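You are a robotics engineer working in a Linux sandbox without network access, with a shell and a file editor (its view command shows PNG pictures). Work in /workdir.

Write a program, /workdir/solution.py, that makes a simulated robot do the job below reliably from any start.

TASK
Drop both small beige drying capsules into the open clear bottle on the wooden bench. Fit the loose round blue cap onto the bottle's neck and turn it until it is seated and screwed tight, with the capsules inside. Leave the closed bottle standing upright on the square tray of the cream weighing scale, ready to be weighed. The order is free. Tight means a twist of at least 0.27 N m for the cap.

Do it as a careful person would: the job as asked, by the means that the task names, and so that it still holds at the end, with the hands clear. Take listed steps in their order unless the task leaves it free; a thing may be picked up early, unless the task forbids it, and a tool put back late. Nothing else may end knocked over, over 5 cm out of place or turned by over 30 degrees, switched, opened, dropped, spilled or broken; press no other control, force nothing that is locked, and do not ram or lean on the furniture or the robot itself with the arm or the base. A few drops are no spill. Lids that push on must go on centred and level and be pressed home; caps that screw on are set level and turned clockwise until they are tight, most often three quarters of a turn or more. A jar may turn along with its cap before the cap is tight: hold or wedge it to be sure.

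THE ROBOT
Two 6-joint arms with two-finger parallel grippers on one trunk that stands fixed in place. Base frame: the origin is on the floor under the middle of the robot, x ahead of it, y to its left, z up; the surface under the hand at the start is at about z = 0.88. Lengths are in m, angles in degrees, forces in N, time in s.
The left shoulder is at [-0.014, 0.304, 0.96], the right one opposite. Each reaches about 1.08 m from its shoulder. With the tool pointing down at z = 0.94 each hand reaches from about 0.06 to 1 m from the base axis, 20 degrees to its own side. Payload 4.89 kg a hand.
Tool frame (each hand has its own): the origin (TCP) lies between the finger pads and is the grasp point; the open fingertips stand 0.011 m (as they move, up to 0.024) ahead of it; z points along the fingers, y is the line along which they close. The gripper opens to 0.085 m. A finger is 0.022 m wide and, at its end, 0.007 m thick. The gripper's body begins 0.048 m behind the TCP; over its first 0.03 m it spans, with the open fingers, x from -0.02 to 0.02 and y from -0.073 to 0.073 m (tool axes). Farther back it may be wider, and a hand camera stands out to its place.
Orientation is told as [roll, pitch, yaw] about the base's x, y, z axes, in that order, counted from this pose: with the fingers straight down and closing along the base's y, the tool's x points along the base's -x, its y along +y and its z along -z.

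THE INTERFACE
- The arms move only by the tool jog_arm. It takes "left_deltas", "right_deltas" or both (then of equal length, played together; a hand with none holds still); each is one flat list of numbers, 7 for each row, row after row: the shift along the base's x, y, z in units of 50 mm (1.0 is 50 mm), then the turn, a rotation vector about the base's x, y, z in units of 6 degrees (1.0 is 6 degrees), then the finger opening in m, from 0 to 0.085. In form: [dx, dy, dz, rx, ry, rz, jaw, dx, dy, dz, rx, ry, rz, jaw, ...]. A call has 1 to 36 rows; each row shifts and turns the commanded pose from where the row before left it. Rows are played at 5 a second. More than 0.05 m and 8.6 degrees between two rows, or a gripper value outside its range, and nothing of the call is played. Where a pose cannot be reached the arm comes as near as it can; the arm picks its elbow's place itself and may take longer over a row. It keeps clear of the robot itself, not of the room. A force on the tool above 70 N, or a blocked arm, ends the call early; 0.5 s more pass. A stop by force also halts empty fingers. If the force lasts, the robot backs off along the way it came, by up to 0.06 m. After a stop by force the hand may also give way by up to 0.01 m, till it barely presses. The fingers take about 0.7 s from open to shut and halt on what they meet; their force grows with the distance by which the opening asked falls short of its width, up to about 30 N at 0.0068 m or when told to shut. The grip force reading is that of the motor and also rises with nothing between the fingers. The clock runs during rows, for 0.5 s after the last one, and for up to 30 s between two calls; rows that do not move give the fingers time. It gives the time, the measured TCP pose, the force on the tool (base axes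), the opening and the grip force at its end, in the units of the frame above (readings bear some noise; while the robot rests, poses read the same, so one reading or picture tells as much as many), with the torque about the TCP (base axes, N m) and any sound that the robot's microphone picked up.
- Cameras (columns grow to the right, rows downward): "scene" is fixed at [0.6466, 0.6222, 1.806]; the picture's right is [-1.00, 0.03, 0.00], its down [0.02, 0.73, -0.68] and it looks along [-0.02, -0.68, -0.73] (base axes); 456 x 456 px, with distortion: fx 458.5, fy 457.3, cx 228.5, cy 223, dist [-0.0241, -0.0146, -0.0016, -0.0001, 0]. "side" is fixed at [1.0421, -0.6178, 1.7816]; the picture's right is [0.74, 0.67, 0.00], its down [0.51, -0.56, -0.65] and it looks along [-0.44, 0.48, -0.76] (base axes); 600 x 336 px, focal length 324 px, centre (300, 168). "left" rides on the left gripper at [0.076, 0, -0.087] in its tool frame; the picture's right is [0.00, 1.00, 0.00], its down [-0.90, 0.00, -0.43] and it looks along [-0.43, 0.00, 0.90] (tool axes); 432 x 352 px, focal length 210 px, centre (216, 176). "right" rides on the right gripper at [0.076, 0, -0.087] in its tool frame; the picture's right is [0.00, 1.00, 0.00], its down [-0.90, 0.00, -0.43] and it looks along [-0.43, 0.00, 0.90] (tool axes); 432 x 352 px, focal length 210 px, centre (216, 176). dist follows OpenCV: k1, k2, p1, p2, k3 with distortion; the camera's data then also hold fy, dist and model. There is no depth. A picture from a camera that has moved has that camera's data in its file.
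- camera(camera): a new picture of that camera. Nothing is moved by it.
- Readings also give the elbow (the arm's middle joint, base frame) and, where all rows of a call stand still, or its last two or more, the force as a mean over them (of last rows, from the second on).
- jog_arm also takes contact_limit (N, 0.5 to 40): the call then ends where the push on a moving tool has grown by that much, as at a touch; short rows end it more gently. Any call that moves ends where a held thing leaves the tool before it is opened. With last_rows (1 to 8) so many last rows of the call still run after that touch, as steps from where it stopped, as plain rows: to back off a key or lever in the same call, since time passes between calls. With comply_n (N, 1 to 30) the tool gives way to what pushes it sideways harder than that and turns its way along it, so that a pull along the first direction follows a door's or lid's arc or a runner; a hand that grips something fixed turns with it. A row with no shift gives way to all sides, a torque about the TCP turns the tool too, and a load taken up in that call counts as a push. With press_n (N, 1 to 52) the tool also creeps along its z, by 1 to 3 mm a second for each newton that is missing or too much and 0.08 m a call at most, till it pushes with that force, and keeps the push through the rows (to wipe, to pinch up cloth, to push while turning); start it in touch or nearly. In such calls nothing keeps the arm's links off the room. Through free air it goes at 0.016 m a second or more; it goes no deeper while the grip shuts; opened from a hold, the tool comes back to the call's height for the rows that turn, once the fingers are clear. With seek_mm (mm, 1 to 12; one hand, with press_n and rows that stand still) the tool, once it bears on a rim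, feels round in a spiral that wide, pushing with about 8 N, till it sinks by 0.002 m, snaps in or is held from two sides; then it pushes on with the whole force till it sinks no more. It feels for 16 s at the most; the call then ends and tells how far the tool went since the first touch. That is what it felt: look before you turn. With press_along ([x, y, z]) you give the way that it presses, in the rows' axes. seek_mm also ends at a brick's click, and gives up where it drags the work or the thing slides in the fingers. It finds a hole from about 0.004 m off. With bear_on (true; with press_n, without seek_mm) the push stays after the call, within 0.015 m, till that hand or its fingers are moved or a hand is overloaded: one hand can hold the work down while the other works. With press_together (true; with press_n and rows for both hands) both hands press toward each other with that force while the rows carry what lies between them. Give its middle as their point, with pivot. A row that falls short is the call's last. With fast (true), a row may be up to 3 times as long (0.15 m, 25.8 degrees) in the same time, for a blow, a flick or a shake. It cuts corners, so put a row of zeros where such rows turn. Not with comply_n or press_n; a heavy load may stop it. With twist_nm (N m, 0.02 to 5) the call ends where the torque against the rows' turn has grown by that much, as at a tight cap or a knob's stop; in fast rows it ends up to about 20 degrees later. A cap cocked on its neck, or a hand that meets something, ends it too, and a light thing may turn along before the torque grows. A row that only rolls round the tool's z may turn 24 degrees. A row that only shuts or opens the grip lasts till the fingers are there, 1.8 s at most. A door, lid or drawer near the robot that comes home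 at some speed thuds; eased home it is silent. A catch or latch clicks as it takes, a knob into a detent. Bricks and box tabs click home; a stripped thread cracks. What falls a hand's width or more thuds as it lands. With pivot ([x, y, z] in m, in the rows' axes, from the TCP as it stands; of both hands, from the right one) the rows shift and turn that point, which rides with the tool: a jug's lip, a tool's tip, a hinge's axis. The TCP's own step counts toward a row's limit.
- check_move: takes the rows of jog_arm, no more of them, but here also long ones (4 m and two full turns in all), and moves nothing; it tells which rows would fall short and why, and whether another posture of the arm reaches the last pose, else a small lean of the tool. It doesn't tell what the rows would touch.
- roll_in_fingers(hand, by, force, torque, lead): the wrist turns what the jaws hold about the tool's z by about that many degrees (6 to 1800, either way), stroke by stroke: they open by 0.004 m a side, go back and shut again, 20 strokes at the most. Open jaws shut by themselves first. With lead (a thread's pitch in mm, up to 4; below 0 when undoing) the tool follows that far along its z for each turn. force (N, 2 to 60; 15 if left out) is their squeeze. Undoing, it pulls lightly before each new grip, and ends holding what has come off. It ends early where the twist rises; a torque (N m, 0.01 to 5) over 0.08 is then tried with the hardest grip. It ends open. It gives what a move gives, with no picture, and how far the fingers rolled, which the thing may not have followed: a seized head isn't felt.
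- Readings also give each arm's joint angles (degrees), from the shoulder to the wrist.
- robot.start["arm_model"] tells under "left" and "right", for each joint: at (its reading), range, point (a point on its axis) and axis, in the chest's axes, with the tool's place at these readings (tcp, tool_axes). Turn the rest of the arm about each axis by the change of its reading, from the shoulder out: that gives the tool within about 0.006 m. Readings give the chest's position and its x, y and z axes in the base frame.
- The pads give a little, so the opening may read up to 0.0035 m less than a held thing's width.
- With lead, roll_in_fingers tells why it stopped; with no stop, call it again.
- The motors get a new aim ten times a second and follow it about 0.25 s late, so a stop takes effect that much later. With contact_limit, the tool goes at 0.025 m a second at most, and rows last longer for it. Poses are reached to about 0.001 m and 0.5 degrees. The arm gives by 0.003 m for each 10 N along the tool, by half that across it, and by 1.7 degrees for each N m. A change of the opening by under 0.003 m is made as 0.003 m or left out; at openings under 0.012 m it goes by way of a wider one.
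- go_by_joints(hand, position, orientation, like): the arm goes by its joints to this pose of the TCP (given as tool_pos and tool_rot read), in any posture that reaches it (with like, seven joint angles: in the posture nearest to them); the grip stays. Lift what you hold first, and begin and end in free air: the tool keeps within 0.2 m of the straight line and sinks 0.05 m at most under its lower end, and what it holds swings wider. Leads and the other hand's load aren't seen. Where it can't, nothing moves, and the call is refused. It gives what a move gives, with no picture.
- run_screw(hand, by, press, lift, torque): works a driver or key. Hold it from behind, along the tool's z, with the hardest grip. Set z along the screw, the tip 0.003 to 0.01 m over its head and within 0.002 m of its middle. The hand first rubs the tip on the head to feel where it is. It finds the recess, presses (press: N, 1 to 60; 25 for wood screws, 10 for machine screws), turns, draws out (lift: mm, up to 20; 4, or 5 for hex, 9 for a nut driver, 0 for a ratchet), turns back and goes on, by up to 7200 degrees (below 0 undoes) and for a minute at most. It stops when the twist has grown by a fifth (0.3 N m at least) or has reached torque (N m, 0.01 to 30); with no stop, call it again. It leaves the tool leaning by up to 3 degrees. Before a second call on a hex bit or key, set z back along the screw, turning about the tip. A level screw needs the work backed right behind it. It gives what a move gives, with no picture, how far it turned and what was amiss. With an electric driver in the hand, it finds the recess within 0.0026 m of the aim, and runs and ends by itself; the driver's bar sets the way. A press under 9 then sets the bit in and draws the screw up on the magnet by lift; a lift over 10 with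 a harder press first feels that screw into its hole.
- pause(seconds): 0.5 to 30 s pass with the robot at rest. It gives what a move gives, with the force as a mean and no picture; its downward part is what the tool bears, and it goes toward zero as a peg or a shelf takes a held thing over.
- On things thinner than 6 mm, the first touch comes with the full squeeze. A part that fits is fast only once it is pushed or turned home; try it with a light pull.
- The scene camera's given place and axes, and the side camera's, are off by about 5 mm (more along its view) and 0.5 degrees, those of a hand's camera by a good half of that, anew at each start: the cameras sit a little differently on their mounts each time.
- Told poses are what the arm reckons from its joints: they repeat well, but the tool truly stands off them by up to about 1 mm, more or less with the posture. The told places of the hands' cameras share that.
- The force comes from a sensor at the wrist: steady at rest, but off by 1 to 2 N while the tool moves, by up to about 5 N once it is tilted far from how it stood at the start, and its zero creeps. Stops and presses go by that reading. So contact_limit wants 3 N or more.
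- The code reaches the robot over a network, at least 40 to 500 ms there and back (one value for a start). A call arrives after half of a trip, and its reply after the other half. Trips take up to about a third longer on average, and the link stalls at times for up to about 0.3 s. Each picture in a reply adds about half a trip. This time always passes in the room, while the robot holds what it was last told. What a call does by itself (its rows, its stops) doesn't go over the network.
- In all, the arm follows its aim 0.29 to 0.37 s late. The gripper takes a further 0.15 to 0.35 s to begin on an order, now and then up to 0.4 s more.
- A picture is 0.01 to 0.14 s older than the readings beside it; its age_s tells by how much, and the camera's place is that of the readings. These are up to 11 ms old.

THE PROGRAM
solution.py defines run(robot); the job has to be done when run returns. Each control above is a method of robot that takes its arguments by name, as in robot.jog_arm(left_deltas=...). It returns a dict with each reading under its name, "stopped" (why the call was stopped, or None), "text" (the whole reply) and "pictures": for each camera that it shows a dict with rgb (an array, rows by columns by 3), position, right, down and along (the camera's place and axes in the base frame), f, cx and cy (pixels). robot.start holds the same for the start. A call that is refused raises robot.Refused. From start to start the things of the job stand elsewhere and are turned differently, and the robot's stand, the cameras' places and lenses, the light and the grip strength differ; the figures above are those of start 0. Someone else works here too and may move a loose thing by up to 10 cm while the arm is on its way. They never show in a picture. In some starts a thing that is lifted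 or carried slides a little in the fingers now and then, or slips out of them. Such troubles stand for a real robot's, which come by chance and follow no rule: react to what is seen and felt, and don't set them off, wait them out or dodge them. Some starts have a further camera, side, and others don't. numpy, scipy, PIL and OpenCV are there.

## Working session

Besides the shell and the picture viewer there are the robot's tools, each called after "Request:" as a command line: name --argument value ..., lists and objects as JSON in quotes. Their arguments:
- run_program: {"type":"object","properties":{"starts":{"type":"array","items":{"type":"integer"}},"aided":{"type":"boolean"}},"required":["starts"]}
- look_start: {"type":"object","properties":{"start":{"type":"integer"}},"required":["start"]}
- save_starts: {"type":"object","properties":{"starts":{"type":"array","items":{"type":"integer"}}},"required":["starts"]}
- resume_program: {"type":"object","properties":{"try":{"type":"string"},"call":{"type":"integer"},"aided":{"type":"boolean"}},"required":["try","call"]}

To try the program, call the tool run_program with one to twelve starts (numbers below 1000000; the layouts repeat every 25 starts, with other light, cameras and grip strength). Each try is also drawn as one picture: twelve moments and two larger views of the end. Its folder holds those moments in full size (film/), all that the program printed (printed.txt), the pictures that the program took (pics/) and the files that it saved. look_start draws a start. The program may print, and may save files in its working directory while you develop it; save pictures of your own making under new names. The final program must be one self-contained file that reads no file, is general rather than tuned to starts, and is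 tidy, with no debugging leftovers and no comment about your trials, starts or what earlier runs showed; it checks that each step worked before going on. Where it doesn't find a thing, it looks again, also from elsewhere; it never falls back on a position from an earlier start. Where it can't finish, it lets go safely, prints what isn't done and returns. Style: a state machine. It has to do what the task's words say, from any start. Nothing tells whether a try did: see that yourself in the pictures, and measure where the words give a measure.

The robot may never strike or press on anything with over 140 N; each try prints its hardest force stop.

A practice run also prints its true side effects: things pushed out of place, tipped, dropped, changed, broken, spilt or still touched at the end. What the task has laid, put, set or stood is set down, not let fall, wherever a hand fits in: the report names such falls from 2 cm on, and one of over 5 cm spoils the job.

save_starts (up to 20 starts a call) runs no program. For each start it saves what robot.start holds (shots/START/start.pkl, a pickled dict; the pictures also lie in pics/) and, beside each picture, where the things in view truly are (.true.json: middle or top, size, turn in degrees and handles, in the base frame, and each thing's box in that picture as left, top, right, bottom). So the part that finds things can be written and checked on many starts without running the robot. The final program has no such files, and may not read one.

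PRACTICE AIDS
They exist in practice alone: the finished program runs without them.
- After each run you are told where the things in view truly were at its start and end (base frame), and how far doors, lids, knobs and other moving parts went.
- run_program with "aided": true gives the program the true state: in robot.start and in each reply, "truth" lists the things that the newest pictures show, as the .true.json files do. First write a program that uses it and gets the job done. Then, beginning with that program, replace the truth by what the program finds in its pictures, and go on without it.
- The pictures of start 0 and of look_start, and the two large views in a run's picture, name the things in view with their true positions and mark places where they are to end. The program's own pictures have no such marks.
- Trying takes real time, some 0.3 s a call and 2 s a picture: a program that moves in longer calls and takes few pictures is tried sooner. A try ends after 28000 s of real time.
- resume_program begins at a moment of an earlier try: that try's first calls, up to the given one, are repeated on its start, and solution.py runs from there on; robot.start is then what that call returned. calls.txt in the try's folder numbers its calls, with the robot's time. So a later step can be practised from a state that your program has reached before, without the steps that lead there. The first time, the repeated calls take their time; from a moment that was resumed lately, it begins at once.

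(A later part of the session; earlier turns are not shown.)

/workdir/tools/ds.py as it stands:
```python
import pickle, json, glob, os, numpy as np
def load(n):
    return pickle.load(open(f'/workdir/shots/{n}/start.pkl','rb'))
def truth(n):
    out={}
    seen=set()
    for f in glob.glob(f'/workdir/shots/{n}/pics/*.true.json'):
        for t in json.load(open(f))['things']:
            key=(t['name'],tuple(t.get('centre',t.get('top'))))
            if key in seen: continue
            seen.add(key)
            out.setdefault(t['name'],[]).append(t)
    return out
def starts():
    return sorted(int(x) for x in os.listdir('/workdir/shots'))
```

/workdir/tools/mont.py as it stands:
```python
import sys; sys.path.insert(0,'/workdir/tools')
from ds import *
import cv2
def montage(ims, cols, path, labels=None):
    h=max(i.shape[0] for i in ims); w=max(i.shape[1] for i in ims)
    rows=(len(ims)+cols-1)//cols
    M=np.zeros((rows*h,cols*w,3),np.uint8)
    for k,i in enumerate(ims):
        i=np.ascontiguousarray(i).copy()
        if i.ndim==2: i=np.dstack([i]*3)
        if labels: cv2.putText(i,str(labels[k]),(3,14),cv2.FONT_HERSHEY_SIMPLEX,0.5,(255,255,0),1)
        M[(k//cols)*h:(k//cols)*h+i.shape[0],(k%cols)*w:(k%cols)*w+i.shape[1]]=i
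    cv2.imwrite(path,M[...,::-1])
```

View /workdir/view/a.png

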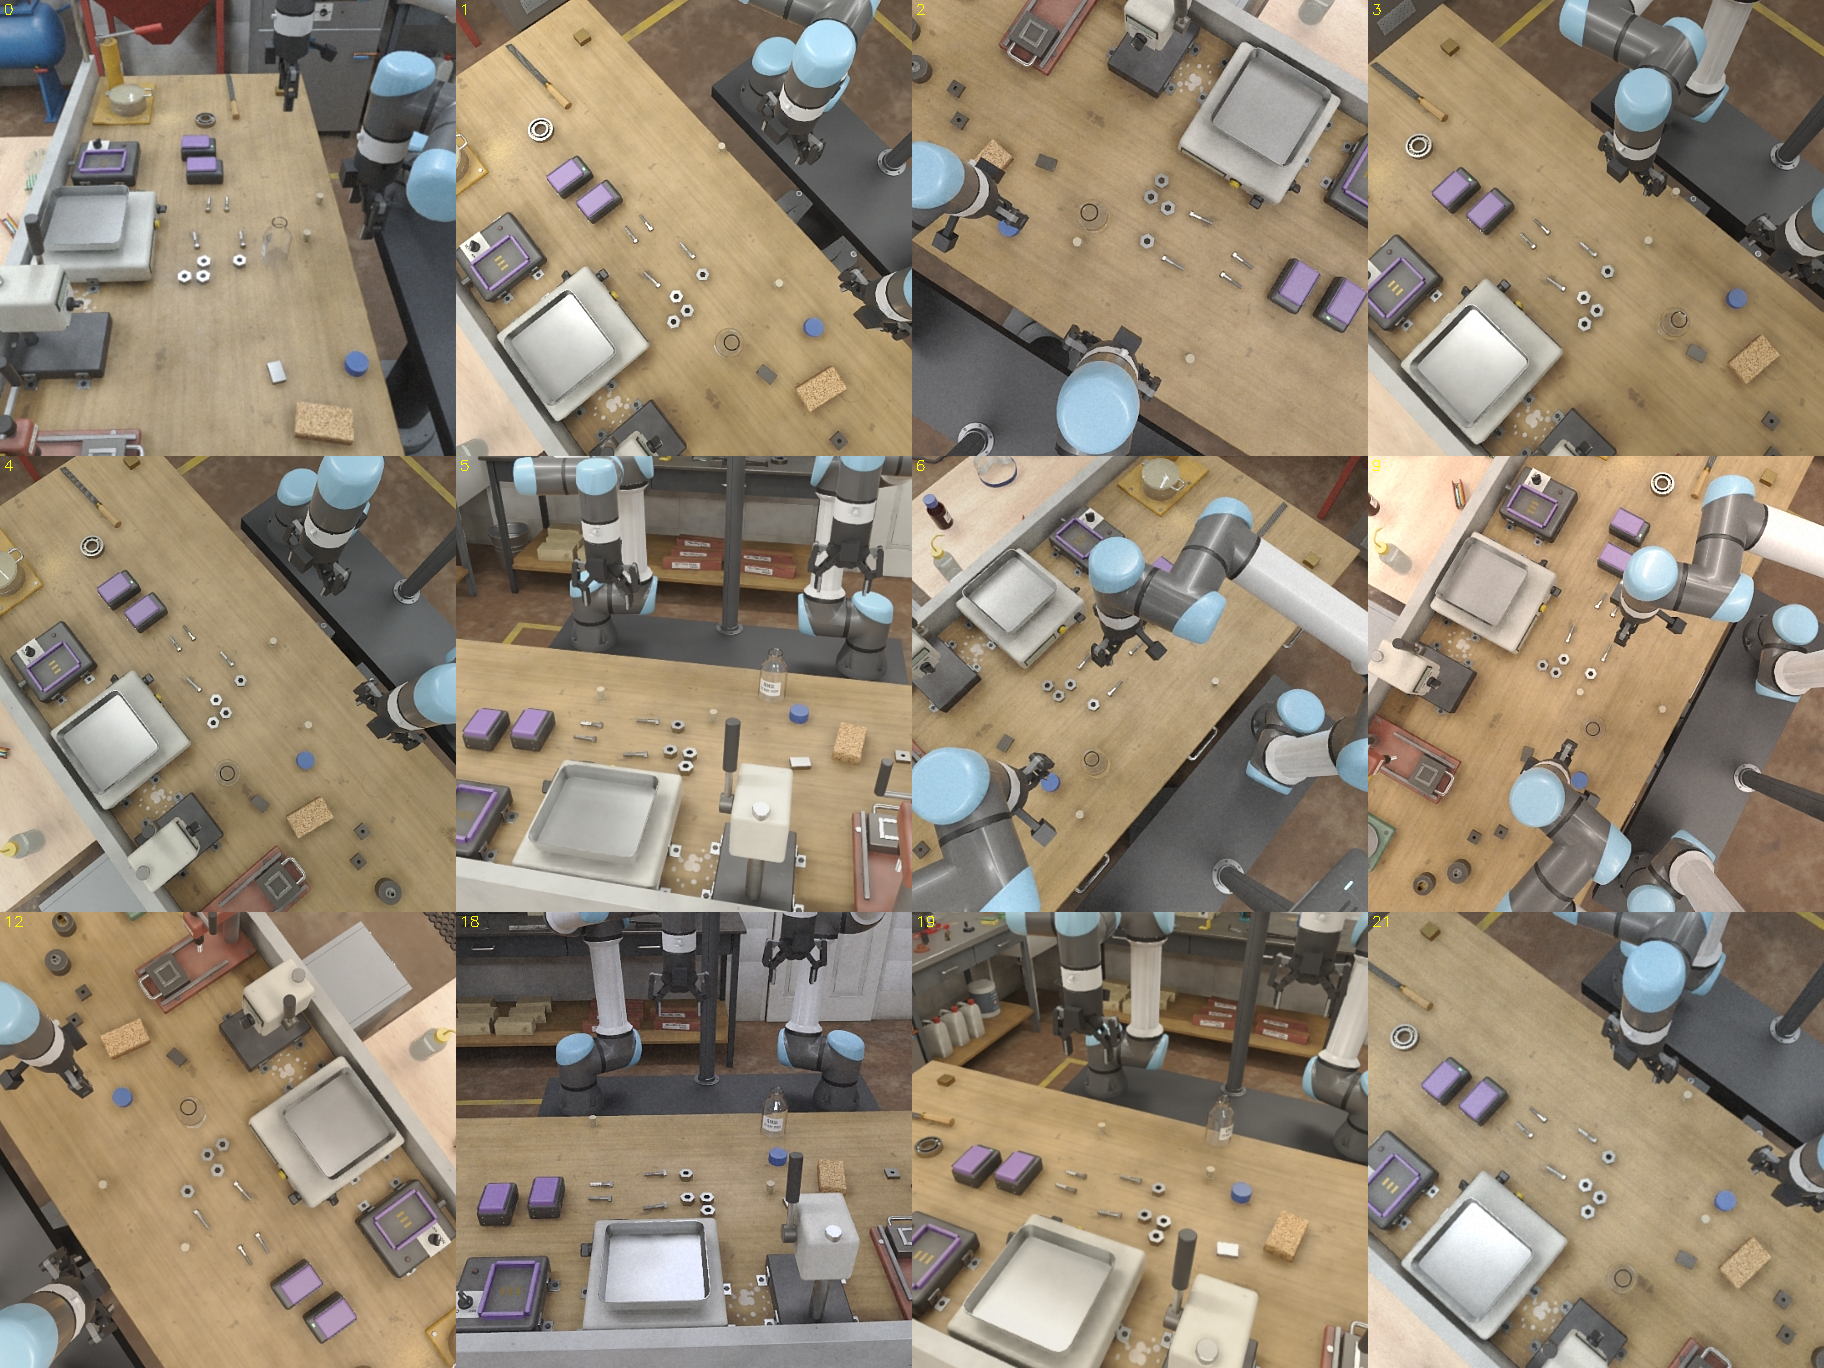

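View /workdir/view/b.png

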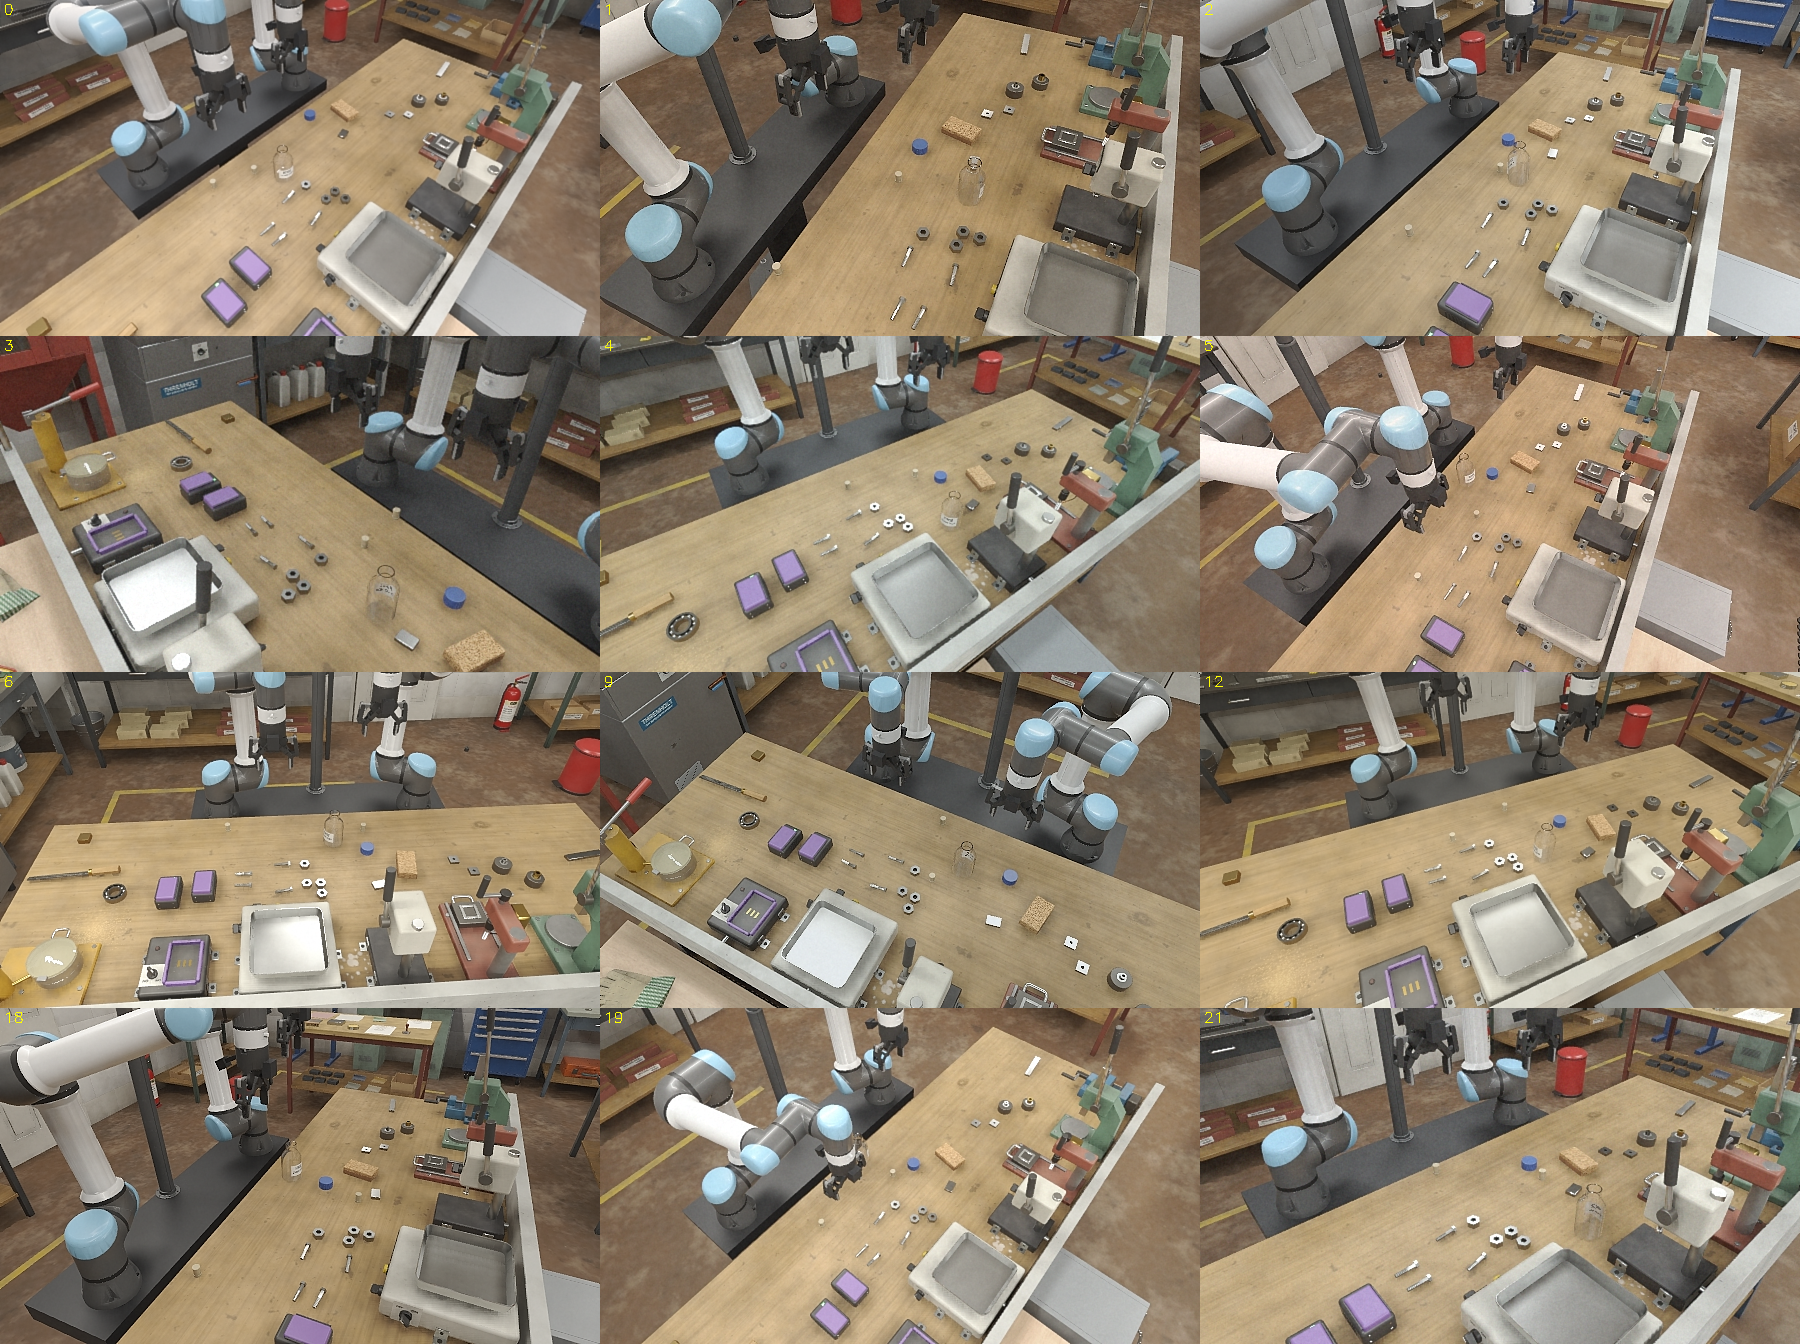

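```bash
cd /workdir; python3 - <<'E'
import sys; sys.path.insert(0,'tools')
from mont import *
ns=[0,1,2,3,4,5,6,9,12,18,19,21]
montage([load(n)['pictures']['right']['rgb'] for n in ns],4,'view/a.png',ns)
montage([load(n)['pictures']['left']['rgb'] for n in ns],4,'view/b.png',ns)
E
```

```text
(no output)
```

View /workdir/view/a.png

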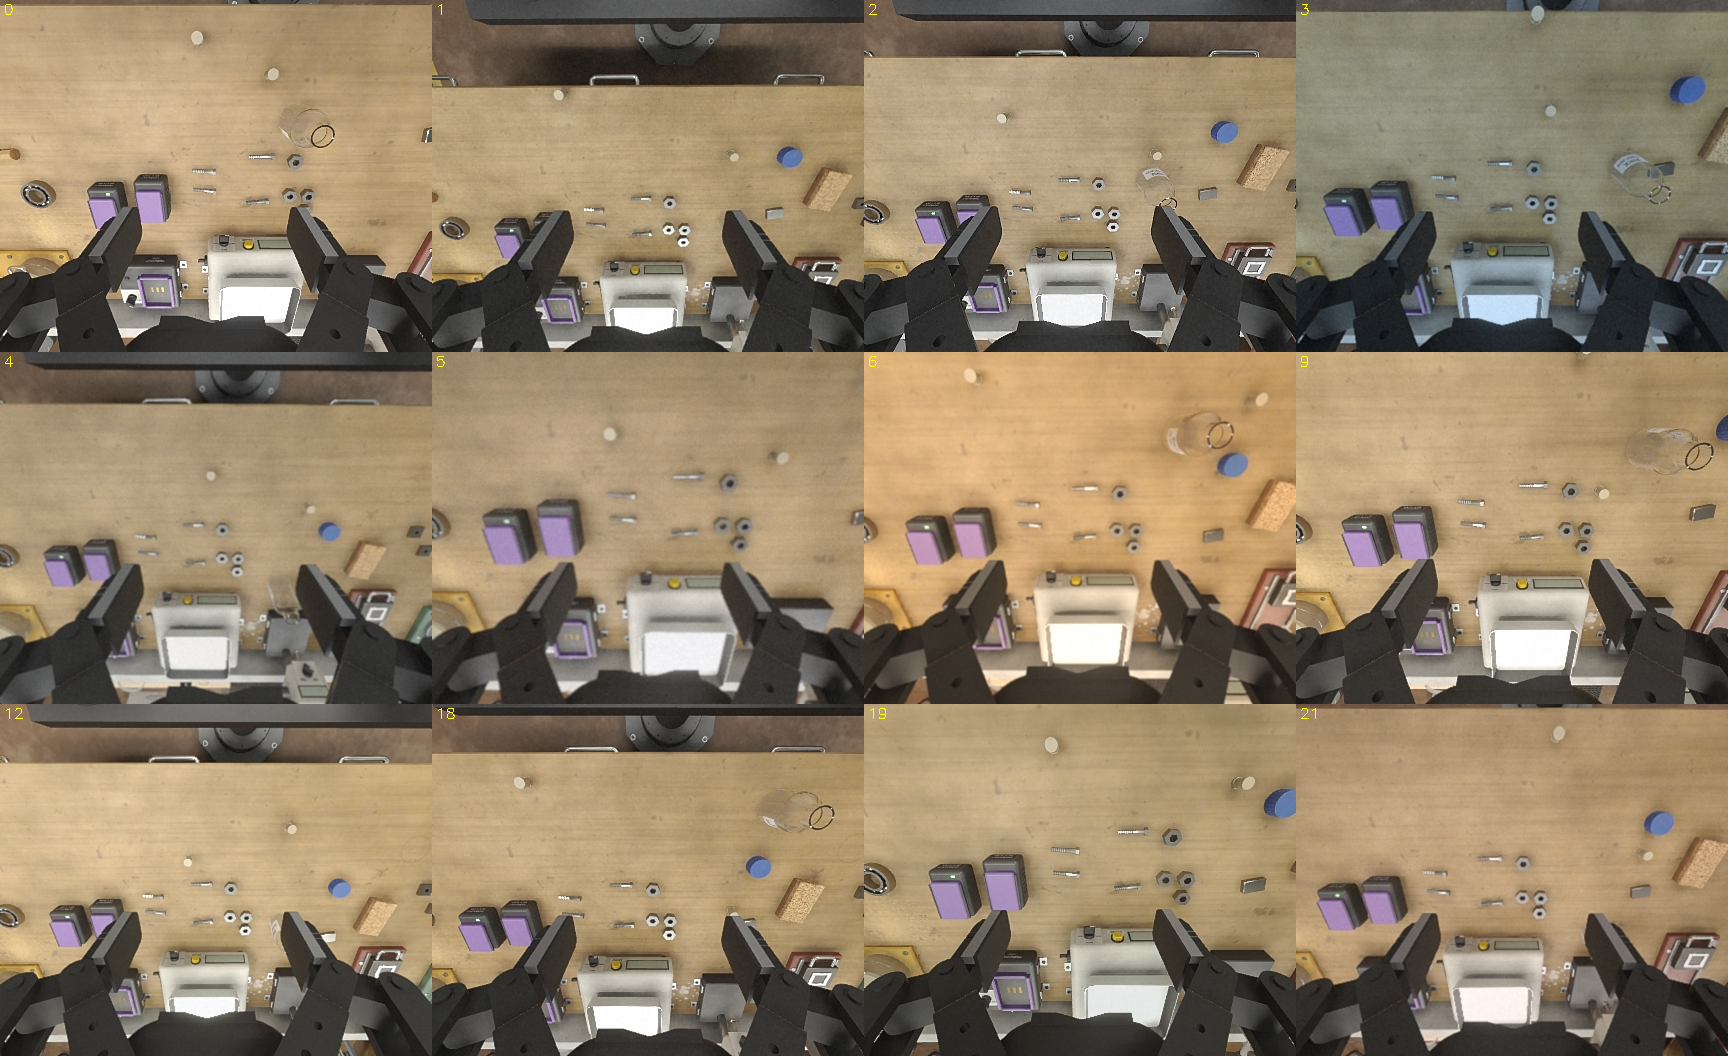

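View /workdir/view/b.png

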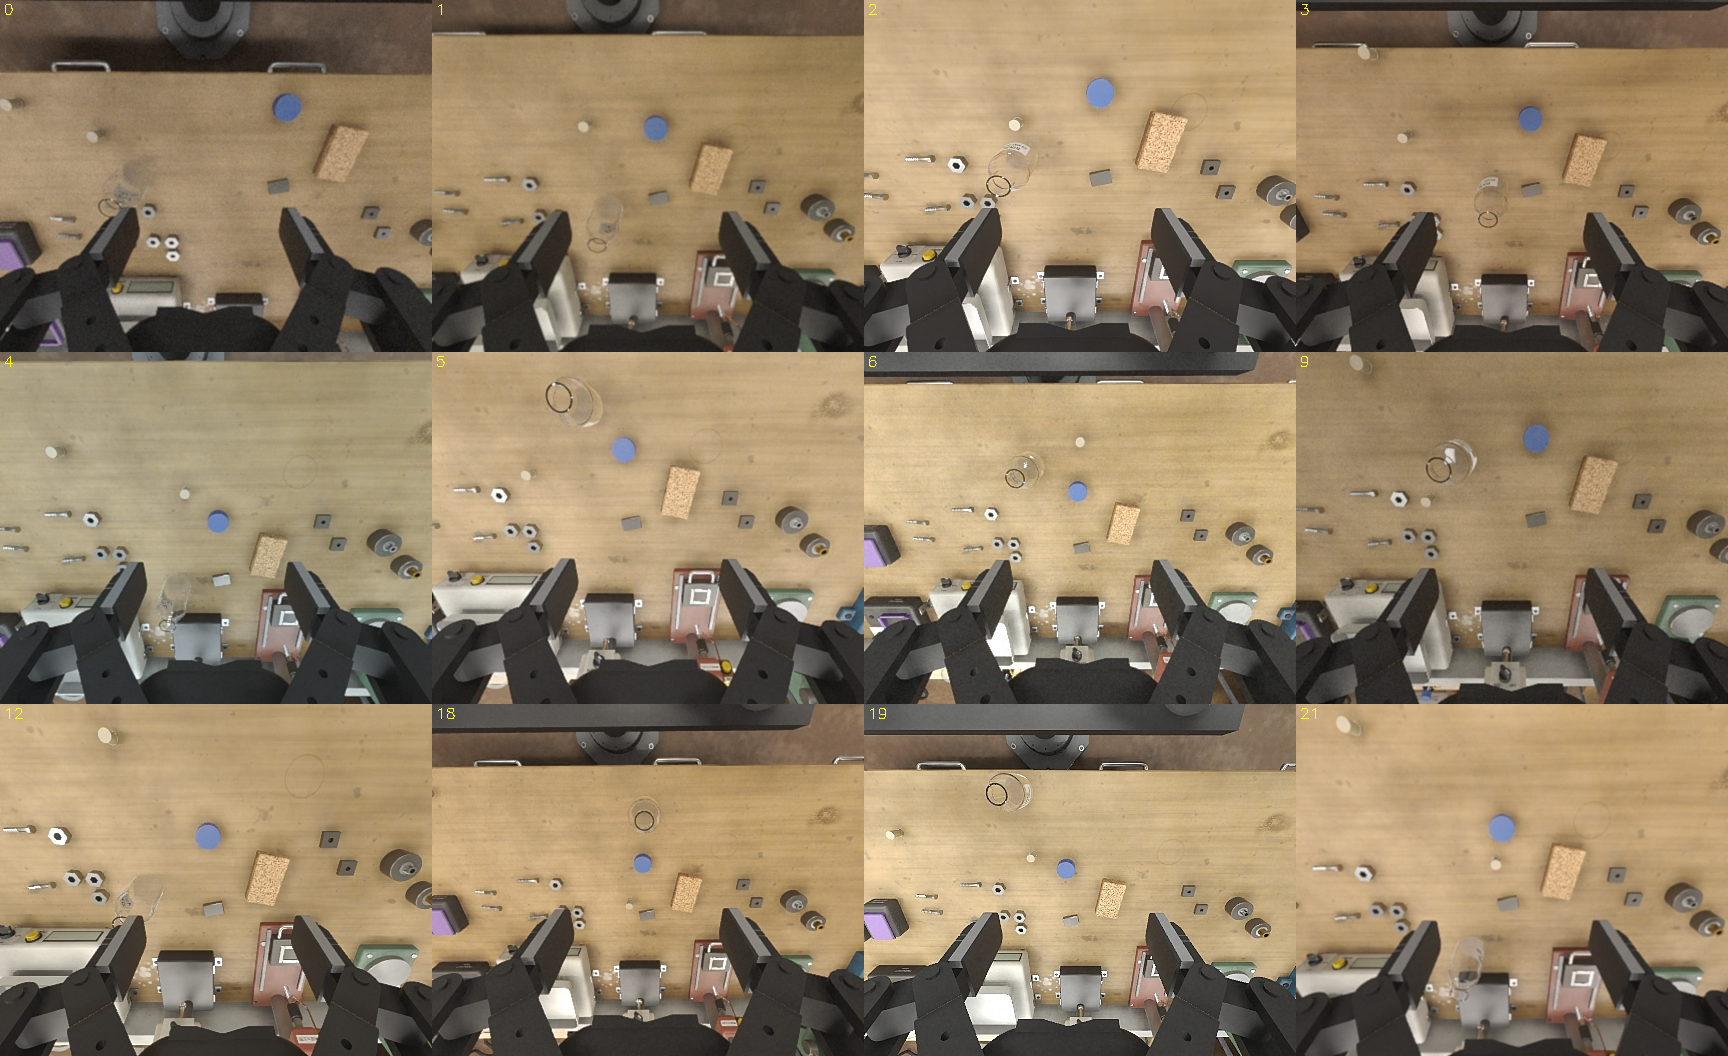

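```bash
cd /workdir; python3 - <<'E'
import sys; sys.path.insert(0,'tools')
from ds import *
from scipy.spatial.transform import Rotation as Rot
R0=np.diag([-1.,1,-1])
for n in starts():
    s=load(n)
    o=[]
    for h in ['left','right']:
        p=s['pictures'][h]
        R=Rot.from_euler('xyz',s[h+'_tool_rot'],degrees=True).as_matrix()@R0
        o.append((np.round(R.T@(np.array(p['position'])-s[h+'_tool_pos']),4).tolist(),np.round(R.T@np.array(p['along']),3).tolist(),s[h+'_tool_rot'], 'dist' in p))
    print(n,o)
E
python3 - <<'E'
import sys; sys.path.insert(0,'/workdir/tools')
from mont import *
ims=[]
for n,c in [(5,'scene'),(18,'scene'),(3,'side'),(5,'left'),(9,'right'),(2,'left'),(11,'side'),(8,'scene')]:
    s=load(n); 
    for t in json.load(open(f'/workdir/shots/{n}/pics/000_{c}.true.json'))['things']:
        if t['name']=='sample bottle':
            b=t['box']; cx=(b[0]+b[2])//2; cy=(b[1]+b[3])//2
            im=cv2.getRectSubPix(s['pictures'][c]['rgb'],(90,90),(cx,cy))
            ims.append(cv2.resize(im,None,fx=5,fy=5,interpolation=cv2.INTER_CUBIC))
montage(ims,4,'/workdir/view/a.png')
E
```

```text
0 [([0.0773, -0.0001, -0.0869], [-0.431, -0.0, 0.902], [0.0, 0.0, 0.0], False), ([0.0757, -0.0006, -0.0869], [-0.431, 0.001, 0.902], [0.0, 0.0, 0.0], False)]
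1 [([0.0771, 0.0008, -0.087], [-0.431, -0.002, 0.902], [0.0, 0.0, 0.0], False), ([0.0761, -0.0015, -0.0869], [-0.43, -0.001, 0.903], [0.1, 0.0, -0.1], False)]
2 [([0.0767, -0.0011, -0.087], [-0.43, -0.001, 0.903], [0.0, -0.1, 0.1], False), ([0.0755, 0.0006, -0.0869], [-0.43, -0.001, 0.903], [0.2, 0.1, -0.1], False)]
3 [([0.0756, -0.0009, -0.0869], [-0.43, -0.001, 0.903], [0.0, 0.0, 0.0], False), ([0.0765, 0.0009, -0.0872], [-0.429, 0.0, 0.903], [0.0, -0.1, -0.1], False)]
4 [([0.0753, -0.0007, -0.0868], [-0.43, 0.001, 0.903], [0.0, 0.0, 0.0], False), ([0.0769, 0.0012, -0.0868], [-0.43, 0.001, 0.903], [0.0, 0.0, 0.0], False)]
5 [([0.0764, -0.0008, -0.0868], [-0.431, 0.001, 0.903], [0.0, 0.0, -0.1], False), ([0.0758, 0.0009, -0.0867], [-0.43, 0.0, 0.903], [0.0, -0.1, 0.0], False)]
6 [([0.0771, 0.0, -0.0867], [-0.432, 0.0, 0.902], [0.0, 0.0, 0.0], False), ([0.076, -0.0006, -0.087], [-0.432, 0.0, 0.902], [0.0, 0.0, 0.0], False)]
7 [([0.0757, -0.0005, -0.0869], [-0.432, -0.001, 0.902], [0.0, 0.0, 0.0], False), ([0.0764, 0.0005, -0.0869], [-0.431, -0.001, 0.902], [0.0, 0.0, 0.0], False)]
8 [([0.076, -0.0011, -0.087], [-0.43, 0.001, 0.903], [0.0, 0.0, 0.0], False), ([0.0758, 0.0008, -0.0867], [-0.43, 0.002, 0.903], [0.1, 0.0, -0.1], False)]
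9 [([0.0773, 0.0001, -0.0867], [-0.432, -0.0, 0.902], [0.0, 0.0, -0.1], False), ([0.0757, -0.0008, -0.087], [-0.432, -0.0, 0.902], [0.0, 0.0, 0.0], False)]
10 [([0.0759, -0.0007, -0.0868], [-0.432, -0.0, 0.902], [0.0, 0.0, 0.0], False), ([0.0763, 0.001, -0.0869], [-0.432, 0.0, 0.902], [0.2, 0.0, -0.1], False)]
11 [([0.0771, -0.0011, -0.0865], [-0.432, 0.0, 0.902], [0.0, 0.0, 0.1], False), ([0.0762, 0.0015, -0.087], [-0.432, 0.0, 0.902], [0.1, 0.0, 0.0], False)]
12 [([0.0767, 0.0009, -0.0869], [-0.43, 0.0, 0.903], [0.0, 0.1, 0.0], False), ([0.0763, -0.0011, -0.0869], [-0.43, -0.0, 0.903], [0.2, 0.0, 0.0], False)]
13 [([0.0758, 0.0011, -0.0871], [-0.429, -0.0, 0.903], [0.0, 0.0, 0.0], False), ([0.0773, -0.0006, -0.087], [-0.429, 0.0, 0.903], [0.0, 0.0, 0.0], False)]
14 [([0.0752, 0.0002, -0.0868], [-0.43, -0.0, 0.903], [0.1, 0.0, 0.0], False), ([0.0773, 0.0007, -0.0871], [-0.431, 0.0, 0.902], [0.0, 0.0, -0.1], False)]
15 [([0.0772, 0.0001, -0.087], [-0.428, 0.0, 0.904], [-0.1, 0.0, 0.1], False), ([0.0757, -0.0007, -0.0866], [-0.428, -0.001, 0.904], [0.1, 0.0, 0.0], False)]
16 [([0.0769, -0.0009, -0.0871], [-0.431, -0.0, 0.903], [0.0, 0.0, 0.0], False), ([0.0754, 0.0008, -0.0868], [-0.431, -0.001, 0.902], [0.0, -0.1, 0.0], False)]
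17 [([0.0772, 0.0003, -0.0868], [-0.431, 0.0, 0.903], [0.0, 0.0, -0.2], False), ([0.0753, -0.0008, -0.087], [-0.43, 0.0, 0.903], [0.0, 0.0, 0.0], False)]
18 [([0.0766, -0.0009, -0.0868], [-0.429, -0.001, 0.903], [0.0, 0.0, 0.0], False), ([0.0758, 0.0005, -0.0865], [-0.43, -0.001, 0.903], [0.0, 0.0, 0.0], False)]
19 [([0.0766, 0.0014, -0.0867], [-0.43, -0.001, 0.903], [0.0, 0.0, 0.0], False), ([0.0769, -0.0012, -0.0867], [-0.43, -0.001, 0.903], [0.1, -0.1, -0.1], False)]
20 [([0.0761, 0.0014, -0.0868], [-0.431, -0.002, 0.903], [0.0, 0.0, 0.0], False), ([0.077, -0.0008, -0.0866], [-0.43, -0.002, 0.903], [0.2, 0.0, 0.0], False)]
21 [([0.0775, -0.0001, -0.087], [-0.43, -0.0, 0.903], [0.0, 0.0, 0.0], False), ([0.0754, -0.0005, -0.0868], [-0.43, 0.0, 0.903], [0.0, 0.0, -0.1], False)]
22 [([0.077, 0.0009, -0.0868], [-0.43, -0.001, 0.903], [-0.1, 0.0, -0.1], False), ([0.0759, -0.0007, -0.0866], [-0.431, 0.0, 0.902], [0.0, 0.0, -0.1], False)]
23 [([0.0771, 0.0007, -0.0868], [-0.43, 0.0, 0.903], [-0.1, 0.0, -0.1], False), ([0.0761, -0.0009, -0.087], [-0.43, -0.001, 0.903], [0.0, 0.0, 0.0], False)]
24 [([0.0772, 0.0008, -0.0869], [-0.431, -0.002, 0.902], [0.0, 0.0, 0.0], False), ([0.0762, -0.0011, -0.0869], [-0.431, -0.002, 0.902], [0.0, 0.0, 0.0], False)]
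```

View /workdir/view/a.png

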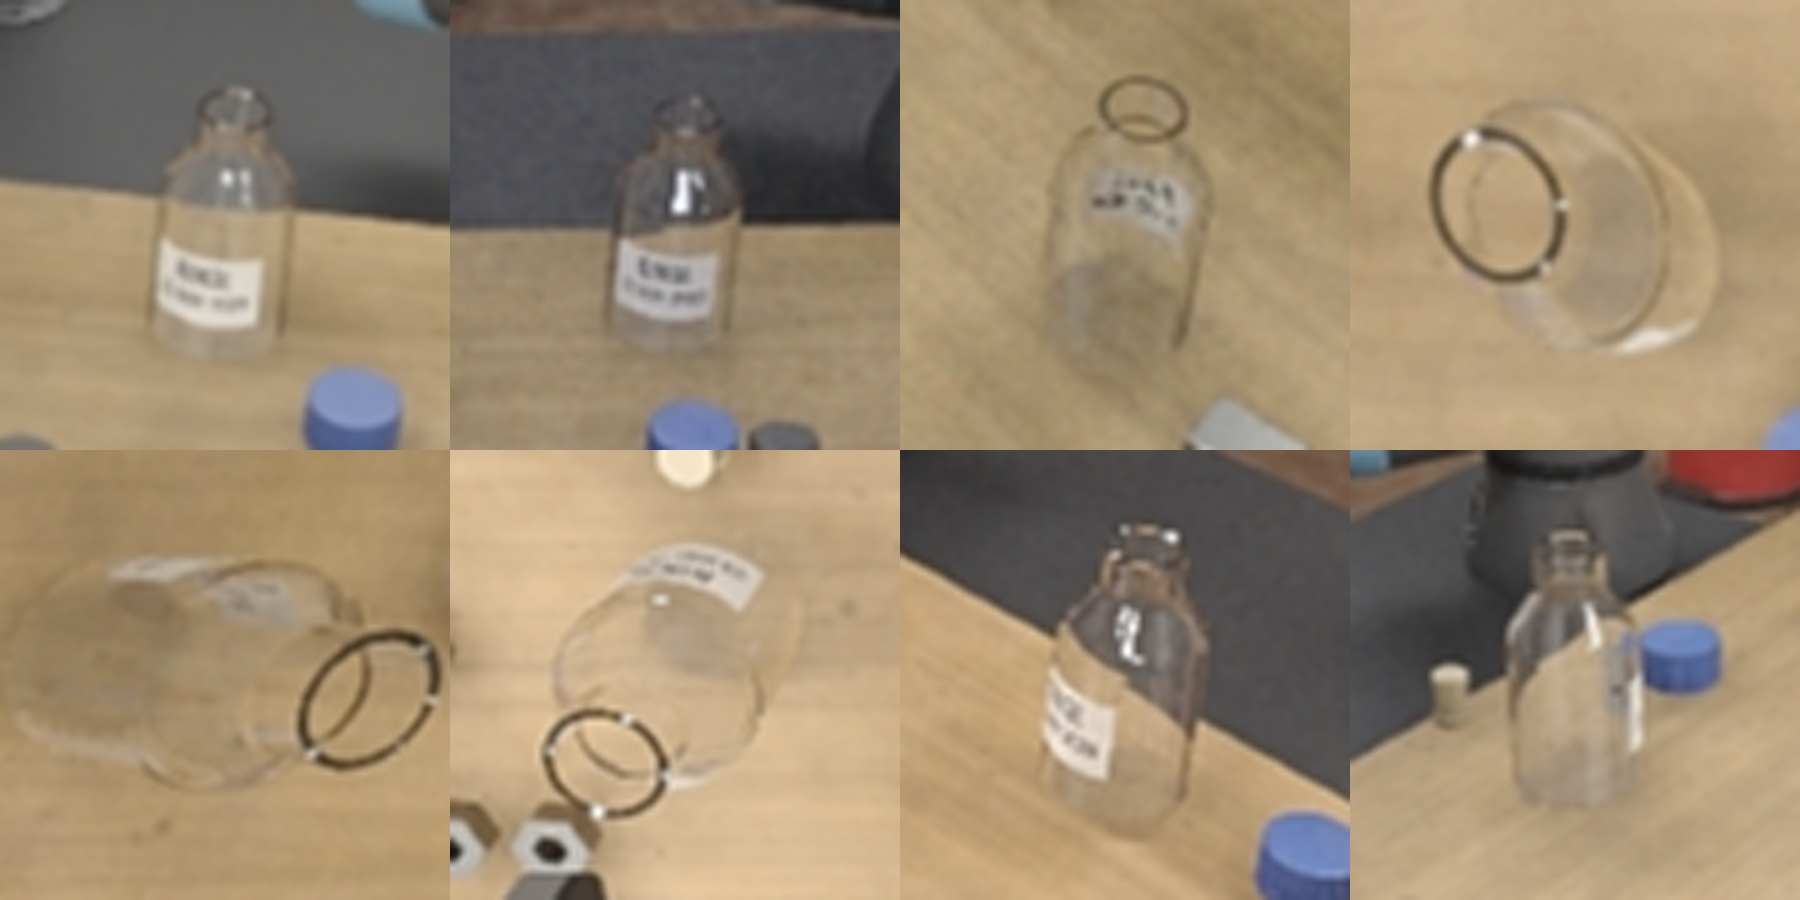

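```bash
cd /workdir; mkdir -p exp; cat > exp/base.py <<'E'
import math, pickle, time
import numpy as np
from scipy.spatial.transform import Rotation as Rot
DOWN=np.diag([-1.,1.,-1.])
def orient(yaw=0.,pitch=0.,roll=0.):
    return Rot.from_euler('xyz',[roll,pitch,yaw],degrees=True).as_matrix()@DOWN
def euler(R): return Rot.from_matrix(R@DOWN.T).as_euler('xyz',degrees=True)
class Kin:
    def __init__(s,start,hand):
        m=start['arm_model'][hand]; C=np.array(start['chest axes']).T; o=np.array(start['chest position'])
        s.idx=[i for i,a in enumerate(m['axis']) if np.linalg.norm(a)>.5]
        s.at=np.array(m['at'])[s.idx]; s.rng=np.array(m['range'])[s.idx]
        s.pt=np.array(m['point'])[s.idx]@C.T+o; s.ax=np.array(m['axis'])[s.idx]@C.T
        s.ax/=np.linalg.norm(s.ax,axis=1)[:,None]
        s.tcp=C@np.array(m['tcp'])+o; s.R=Rot.from_matrix(C@np.array(m['tool_axes']).T).as_matrix()
    def fk(s,q):
        R=np.eye(3); t=np.zeros(3); P=[];A=[]
        Rs=Rot.from_rotvec(s.ax*np.radians(np.array(q)-s.at)[:,None]).as_matrix()
        for i in range(6):
            P.append(R@s.pt[i]+t); A.append(R@s.ax[i])
            t=t+R@(s.pt[i]-Rs[i]@s.pt[i]); R=R@Rs[i]
        return R@s.tcp+t,R@s.R,np.array(P),np.array(A)
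    def ik(s,p,R,q):
        q=np.array(q,float)
        for it in range(60):
            pp,RR,P,A=s.fk(q)
            e=np.r_[p-pp,0.3*Rot.from_matrix(R@RR.T).as_rotvec()]
            if np.linalg.norm(e)<1e-4: return q
            J=np.vstack([np.cross(A,pp-P).T,0.3*A.T])
            d=np.degrees(J.T@np.linalg.solve(J@J.T+1e-4*np.eye(6),e))
            q=np.clip(q+d*min(1,20/np.abs(d).max()),s.rng[:,0],s.rng[:,1])
        return None
    def seven(s,q):
        o=np.zeros(7); o[s.idx]=q; return [float(x) for x in o]
class Bot:
    def __init__(s,robot):
        s.r=robot; s.last=robot.start; s.jaw={h:min(.085,robot.start[h+'_grip_width']) for h in('left','right')}
        s.log=[]
    def take(s,rep,tag=''):
        for k,v in rep.items():
            s.last=dict(s.last); s.last[k]=v
        print('>>',tag,'|',rep['text'].replace('\n','; '))
        s.log.append((tag,{k:v for k,v in rep.items()}))
        return rep
    def pose(s,h):
        r=s.last[h+'_tool_rot']
        return np.array(s.last[h+'_tool_pos']),orient(r[2],r[1],r[0])
    def q(s,h): return np.array(s.last[h+'_joint angles'])[[0,1,3,4,5,6]]
    def rows(s,h,rows,tag='',**kw):
        rep=None
        for i in range(0,len(rows),36):
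            rep=s.take(s.r.jog_arm(**{h+'_deltas':[float(x) for r in rows[i:i+36] for x in r]},**kw),tag)
            if rep['stopped']: break
        return rep
    def seg(s,h,dp,dw,step=.04,turn=7.,jaw=None):
        n=max(1,math.ceil(max(np.linalg.norm(dp)/step,np.linalg.norm(dw)/turn)))
        if jaw is not None: s.jaw[h]=jaw
        return [list(np.array(dp)/n/.05)+list(np.array(dw)/n/6)+[s.jaw[h]]]*n
    def go(s,h,pts,R=None,step=.04,turn=7.,jaw=None,tag='',**kw):
        p,Rc=s.pose(h); rows=[]
        pts=np.atleast_2d(pts)
        for i,t in enumerate(pts):
            dw=np.zeros(3)
            if R is not None and i==min(len(pts)-1,kw.get('rot_at',len(pts)//2)): dw=Rot.from_matrix(R@Rc.T).as_rotvec(degrees=True)
            rows+=s.seg(h,t-p,dw,step,turn,jaw); p=t
        kw.pop('rot_at',None)
        return s.rows(h,rows,tag,**kw)
    def shift(s,h,dp,dw=(0,0,0),step=.04,turn=7.,jaw=None,tag='',**kw):
        return s.rows(h,s.seg(h,dp,dw,step,turn,jaw),tag,**kw)
    def grip(s,h,jaw,n=1,tag='grip'):
        s.jaw[h]=jaw
        return s.rows(h,[[0]*6+[jaw]]*n,tag)
    def cam(s,c,tag=''):
        return s.take(s.r.camera(camera=c),'cam '+c+' '+tag)
    def save(s,name='log.pkl'):
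        pickle.dump(s.log,open(name,'wb'))
def things(rep,name):
    return [t for t in rep['truth'] if t['name']==name] if isinstance(rep['truth'],list) else None
E
cat > exp/e1.py <<'E'
def run(robot):
    b=Bot(robot)
    print(list(robot.start.keys())); print(str(robot.start['truth'])[:600])
    print([x for x in dir(robot) if not x.startswith('_')])
    try:
        main(b,robot)
    finally:
        b.save()
def main(b,robot):
    bottle=np.array([0.499,-0.111,1.016]); caps=[np.array([0.354,-0.311,0.895]),np.array([0.411,-0.173,0.895])]
    b.go('left',[0.36,0.25,1.2],tag='left away')
    c=caps[0]
    t=time.time()
    rep=b.go('right',c+[0,0,0.16],tag='above'); print('real',time.time()-t,list(rep.keys()),list(rep['pictures']))
    b.cam('right')
    b.go('right',c+[0,0,0.06],jaw=0.05,tag='near'); b.cam('right')
    b.go('right',c+[0,0,0.012],step=.02,tag='at'); b.cam('right')
    b.grip('right',0.012); b.cam('right')
    b.go('right',[[c[0],c[1],1.08],[bottle[0]-0.03,bottle[1],1.08]],tag='look'); b.cam('right')
    b.go('right',[bottle[0],bottle[1],1.06],tag='over'); b.cam('right')
    b.go('right',[bottle[0],bottle[1],1.043],step=.01,contact_limit=4,tag='down'); b.cam('right'); b.cam('side')
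    b.grip('right',0.035); b.cam('right')
    b.go('right',[bottle[0]-0.03,bottle[1],1.08],tag='look'); b.cam('right')
    c=caps[1]
    b.go('right',[c[0],c[1],1.08],R=orient(-60),jaw=0.04,tag='above2'); b.cam('right')
    b.go('right',c+[0,0,0.012],step=.03,tag='at'); 
    b.grip('right',0.012); b.cam('right')
    b.go('right',[[c[0],c[1],1.08],[bottle[0],bottle[1],1.06]],tag='look'); b.cam('right')
    b.go('right',[bottle[0],bottle[1],1.043],step=.01,contact_limit=4,tag='down')
    b.grip('right',0.035)
    b.go('right',[bottle[0],bottle[1],1.10],tag='look'); b.cam('right')
    b.go('right',[0.45,-0.35,1.2],R=orient(0),jaw=0.085,tag='back')
    k=Kin(robot.start,'right')
    az=math.degrees(math.atan2(bottle[1]+0.42,bottle[0]-0.06))
    R=orient(180+az,78); ax=R[:,2]
    g=np.array([bottle[0],bottle[1],0.94]); p=g-0.10*ax+[0,0,0.15]
    q=k.ik(p,R,[az,0,110,-30,-90,0]); print('q',q)
    for seed in (-60,0,60,120,180,240):
        print(seed,k.ik(p,R,[az,0,110,seed,-90,0]))
    b.take(robot.go_by_joints(hand='right',position=list(p),orientation=list(euler(R)),like=k.seven(q)),'flip'); b.cam('right'); b.cam('side')
    b.go('right',g-0.10*ax,R=R,tag='pre'); b.cam('right'); b.cam('side')
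    b.go('right',g,step=.02,contact_limit=5,tag='in'); b.cam('right'); b.cam('side')
    b.grip('right',0.0); b.cam('right')
    c=np.array([0.358,0.19,0.893])
    b.go('left',c+[0,0,0.10],tag='over cap'); b.cam('left')
    b.go('left',c+[0,0,0.012],jaw=0.07,tag='at cap'); b.cam('left')
    b.grip('left',0.0); b.cam('left')
    b.go('left',[[c[0],c[1],1.08],[bottle[0],bottle[1]+0.05,1.08]],tag='look'); b.cam('left')
    b.go('left',[bottle[0],bottle[1],1.06],tag='over'); b.cam('left'); b.cam('right'); b.cam('side');b.cam('scene')
E
cat exp/base.py exp/e1.py > solution.py
python3 - <<'E'
import sys; sys.path.insert(0,'/workdir/tools'); sys.path.insert(0,'/workdir/exp')
from ds import *; from base import *
s=load(0); k=Kin(s,'right')
bottle=np.array([0.499,-0.111,1.016])
az=math.degrees(math.atan2(bottle[1]+0.42,bottle[0]-0.06))
R=orient(180+az,78); ax=R[:,2]; print(ax,R[:,0])
g=np.array([bottle[0],bottle[1],0.94]); p=g-0.10*ax+[0,0,0.15]
for seed in (-60,-30,0,60,120,180,240):
    print(seed,k.ik(p,R,[az,0,110,seed,-90,0]))
for bx,by in [(0.29,0.035),(0.35,0.155),(0.356,-0.193),(0.75,0.054),(0.97,-0.12)]:
  az=math.degrees(math.atan2(by+0.42,bx-0.06))
  R=orient(180+az,78); ax=R[:,2]; g=np.array([bx,by,0.94 if bx<0.9 else 1.1])
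  for p in (g,g-0.1*ax):
    q=k.ik(p,R,[az,0,110,0,-90,0]); print(bx,by,q, None if q is None else np.round(k.fk(q)[2][2:],2).tolist())
E
```

```text
[ 0.79987186  0.56300776 -0.20791169] [0.17001801 0.11967099 0.9781476 ]
-60 [ -6.31414512 -28.9868789  129.92002133  -4.90515617 -49.63437169
 -10.40916125]
-30 [ -6.31122733 -28.98943644 129.92246095  -4.8974433  -49.6306164
 -10.40091167]
0 [ -6.31544276 -28.98701009 129.92093961  -4.90413252 -49.63243653
 -10.40991465]
60 [ -6.32210382 -28.9900926  129.92411232  -4.90933125 -49.62168712
 -10.41982323]
120 [ -6.31405449 -28.98664572 129.92025508  -4.90403525 -49.6344212
 -10.4089855 ]
180 [ -6.31424227 -28.98688865 129.92075008  -4.90360796 -49.63384829
 -10.40892062]
240 None
0.29 0.035 [ 33.80899372   0.8503122  138.49840249  35.63805942 -61.32026831
  -6.67673854] [[0.06, -0.41, 1.38], [0.27, -0.27, 1.09], [0.2, -0.16, 1.09], [0.23, -0.09, 0.97]]
0.29 0.035 [ 13.33891523 -22.02346514 151.23648446  20.96504839 -41.6098772
 -13.84627107] [[-0.1, -0.45, 1.35], [0.2, -0.38, 1.11], [0.17, -0.26, 1.11], [0.18, -0.18, 0.99]]
0.35 0.155 [ 44.03504252  17.68807916 117.26255674  32.26313161 -71.22713203
  -4.14303153] [[0.15, -0.33, 1.36], [0.35, -0.13, 1.09], [0.26, -0.04, 1.09], [0.29, 0.03, 0.97]]
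0.35 0.155 [ 37.58528695   3.15175047 131.56986414  31.45086026 -64.94169816
  -5.70334288] [[0.07, -0.4, 1.38], [0.29, -0.23, 1.11], [0.22, -0.13, 1.11], [0.24, -0.06, 0.99]]
0.356 -0.193 [-41.64416469 -20.87477718 160.88549827   1.57805174 -16.13726236
 -47.28457768] [[-0.05, -0.31, 1.36], [0.14, -0.48, 1.06], [0.22, -0.39, 1.06], [0.25, -0.28, 0.97]]
0.356 -0.193 None None
0.75 0.054 [ 21.60322061  39.38439207  81.35602902  18.437283   -77.39464776
  -2.72439424] [[0.31, -0.31, 1.29], [0.62, -0.19, 1.09], [0.57, -0.07, 1.09], [0.64, -0.02, 0.97]]
0.75 0.054 [ 19.03691766  26.49811549  99.69905212  23.75823054 -74.88789533
  -3.29055582] [[0.24, -0.35, 1.34], [0.54, -0.25, 1.11], [0.49, -0.13, 1.11], [0.55, -0.08, 0.99]]
0.97 -0.12 [  7.55498076  53.00136014  32.25646533 -16.94975224 -79.53796457
  -2.24925603] [[0.4, -0.37, 1.22], [0.78, -0.32, 1.25], [0.77, -0.19, 1.25], [0.84, -0.16, 1.13]]
0.97 -0.12 [  5.85203937  34.47475071  61.59355828  -6.21089016 -77.87372618
  -2.61733074] [[0.3, -0.39, 1.31], [0.69, -0.35, 1.27], [0.67, -0.22, 1.27], [0.75, -0.19, 1.15]]
```

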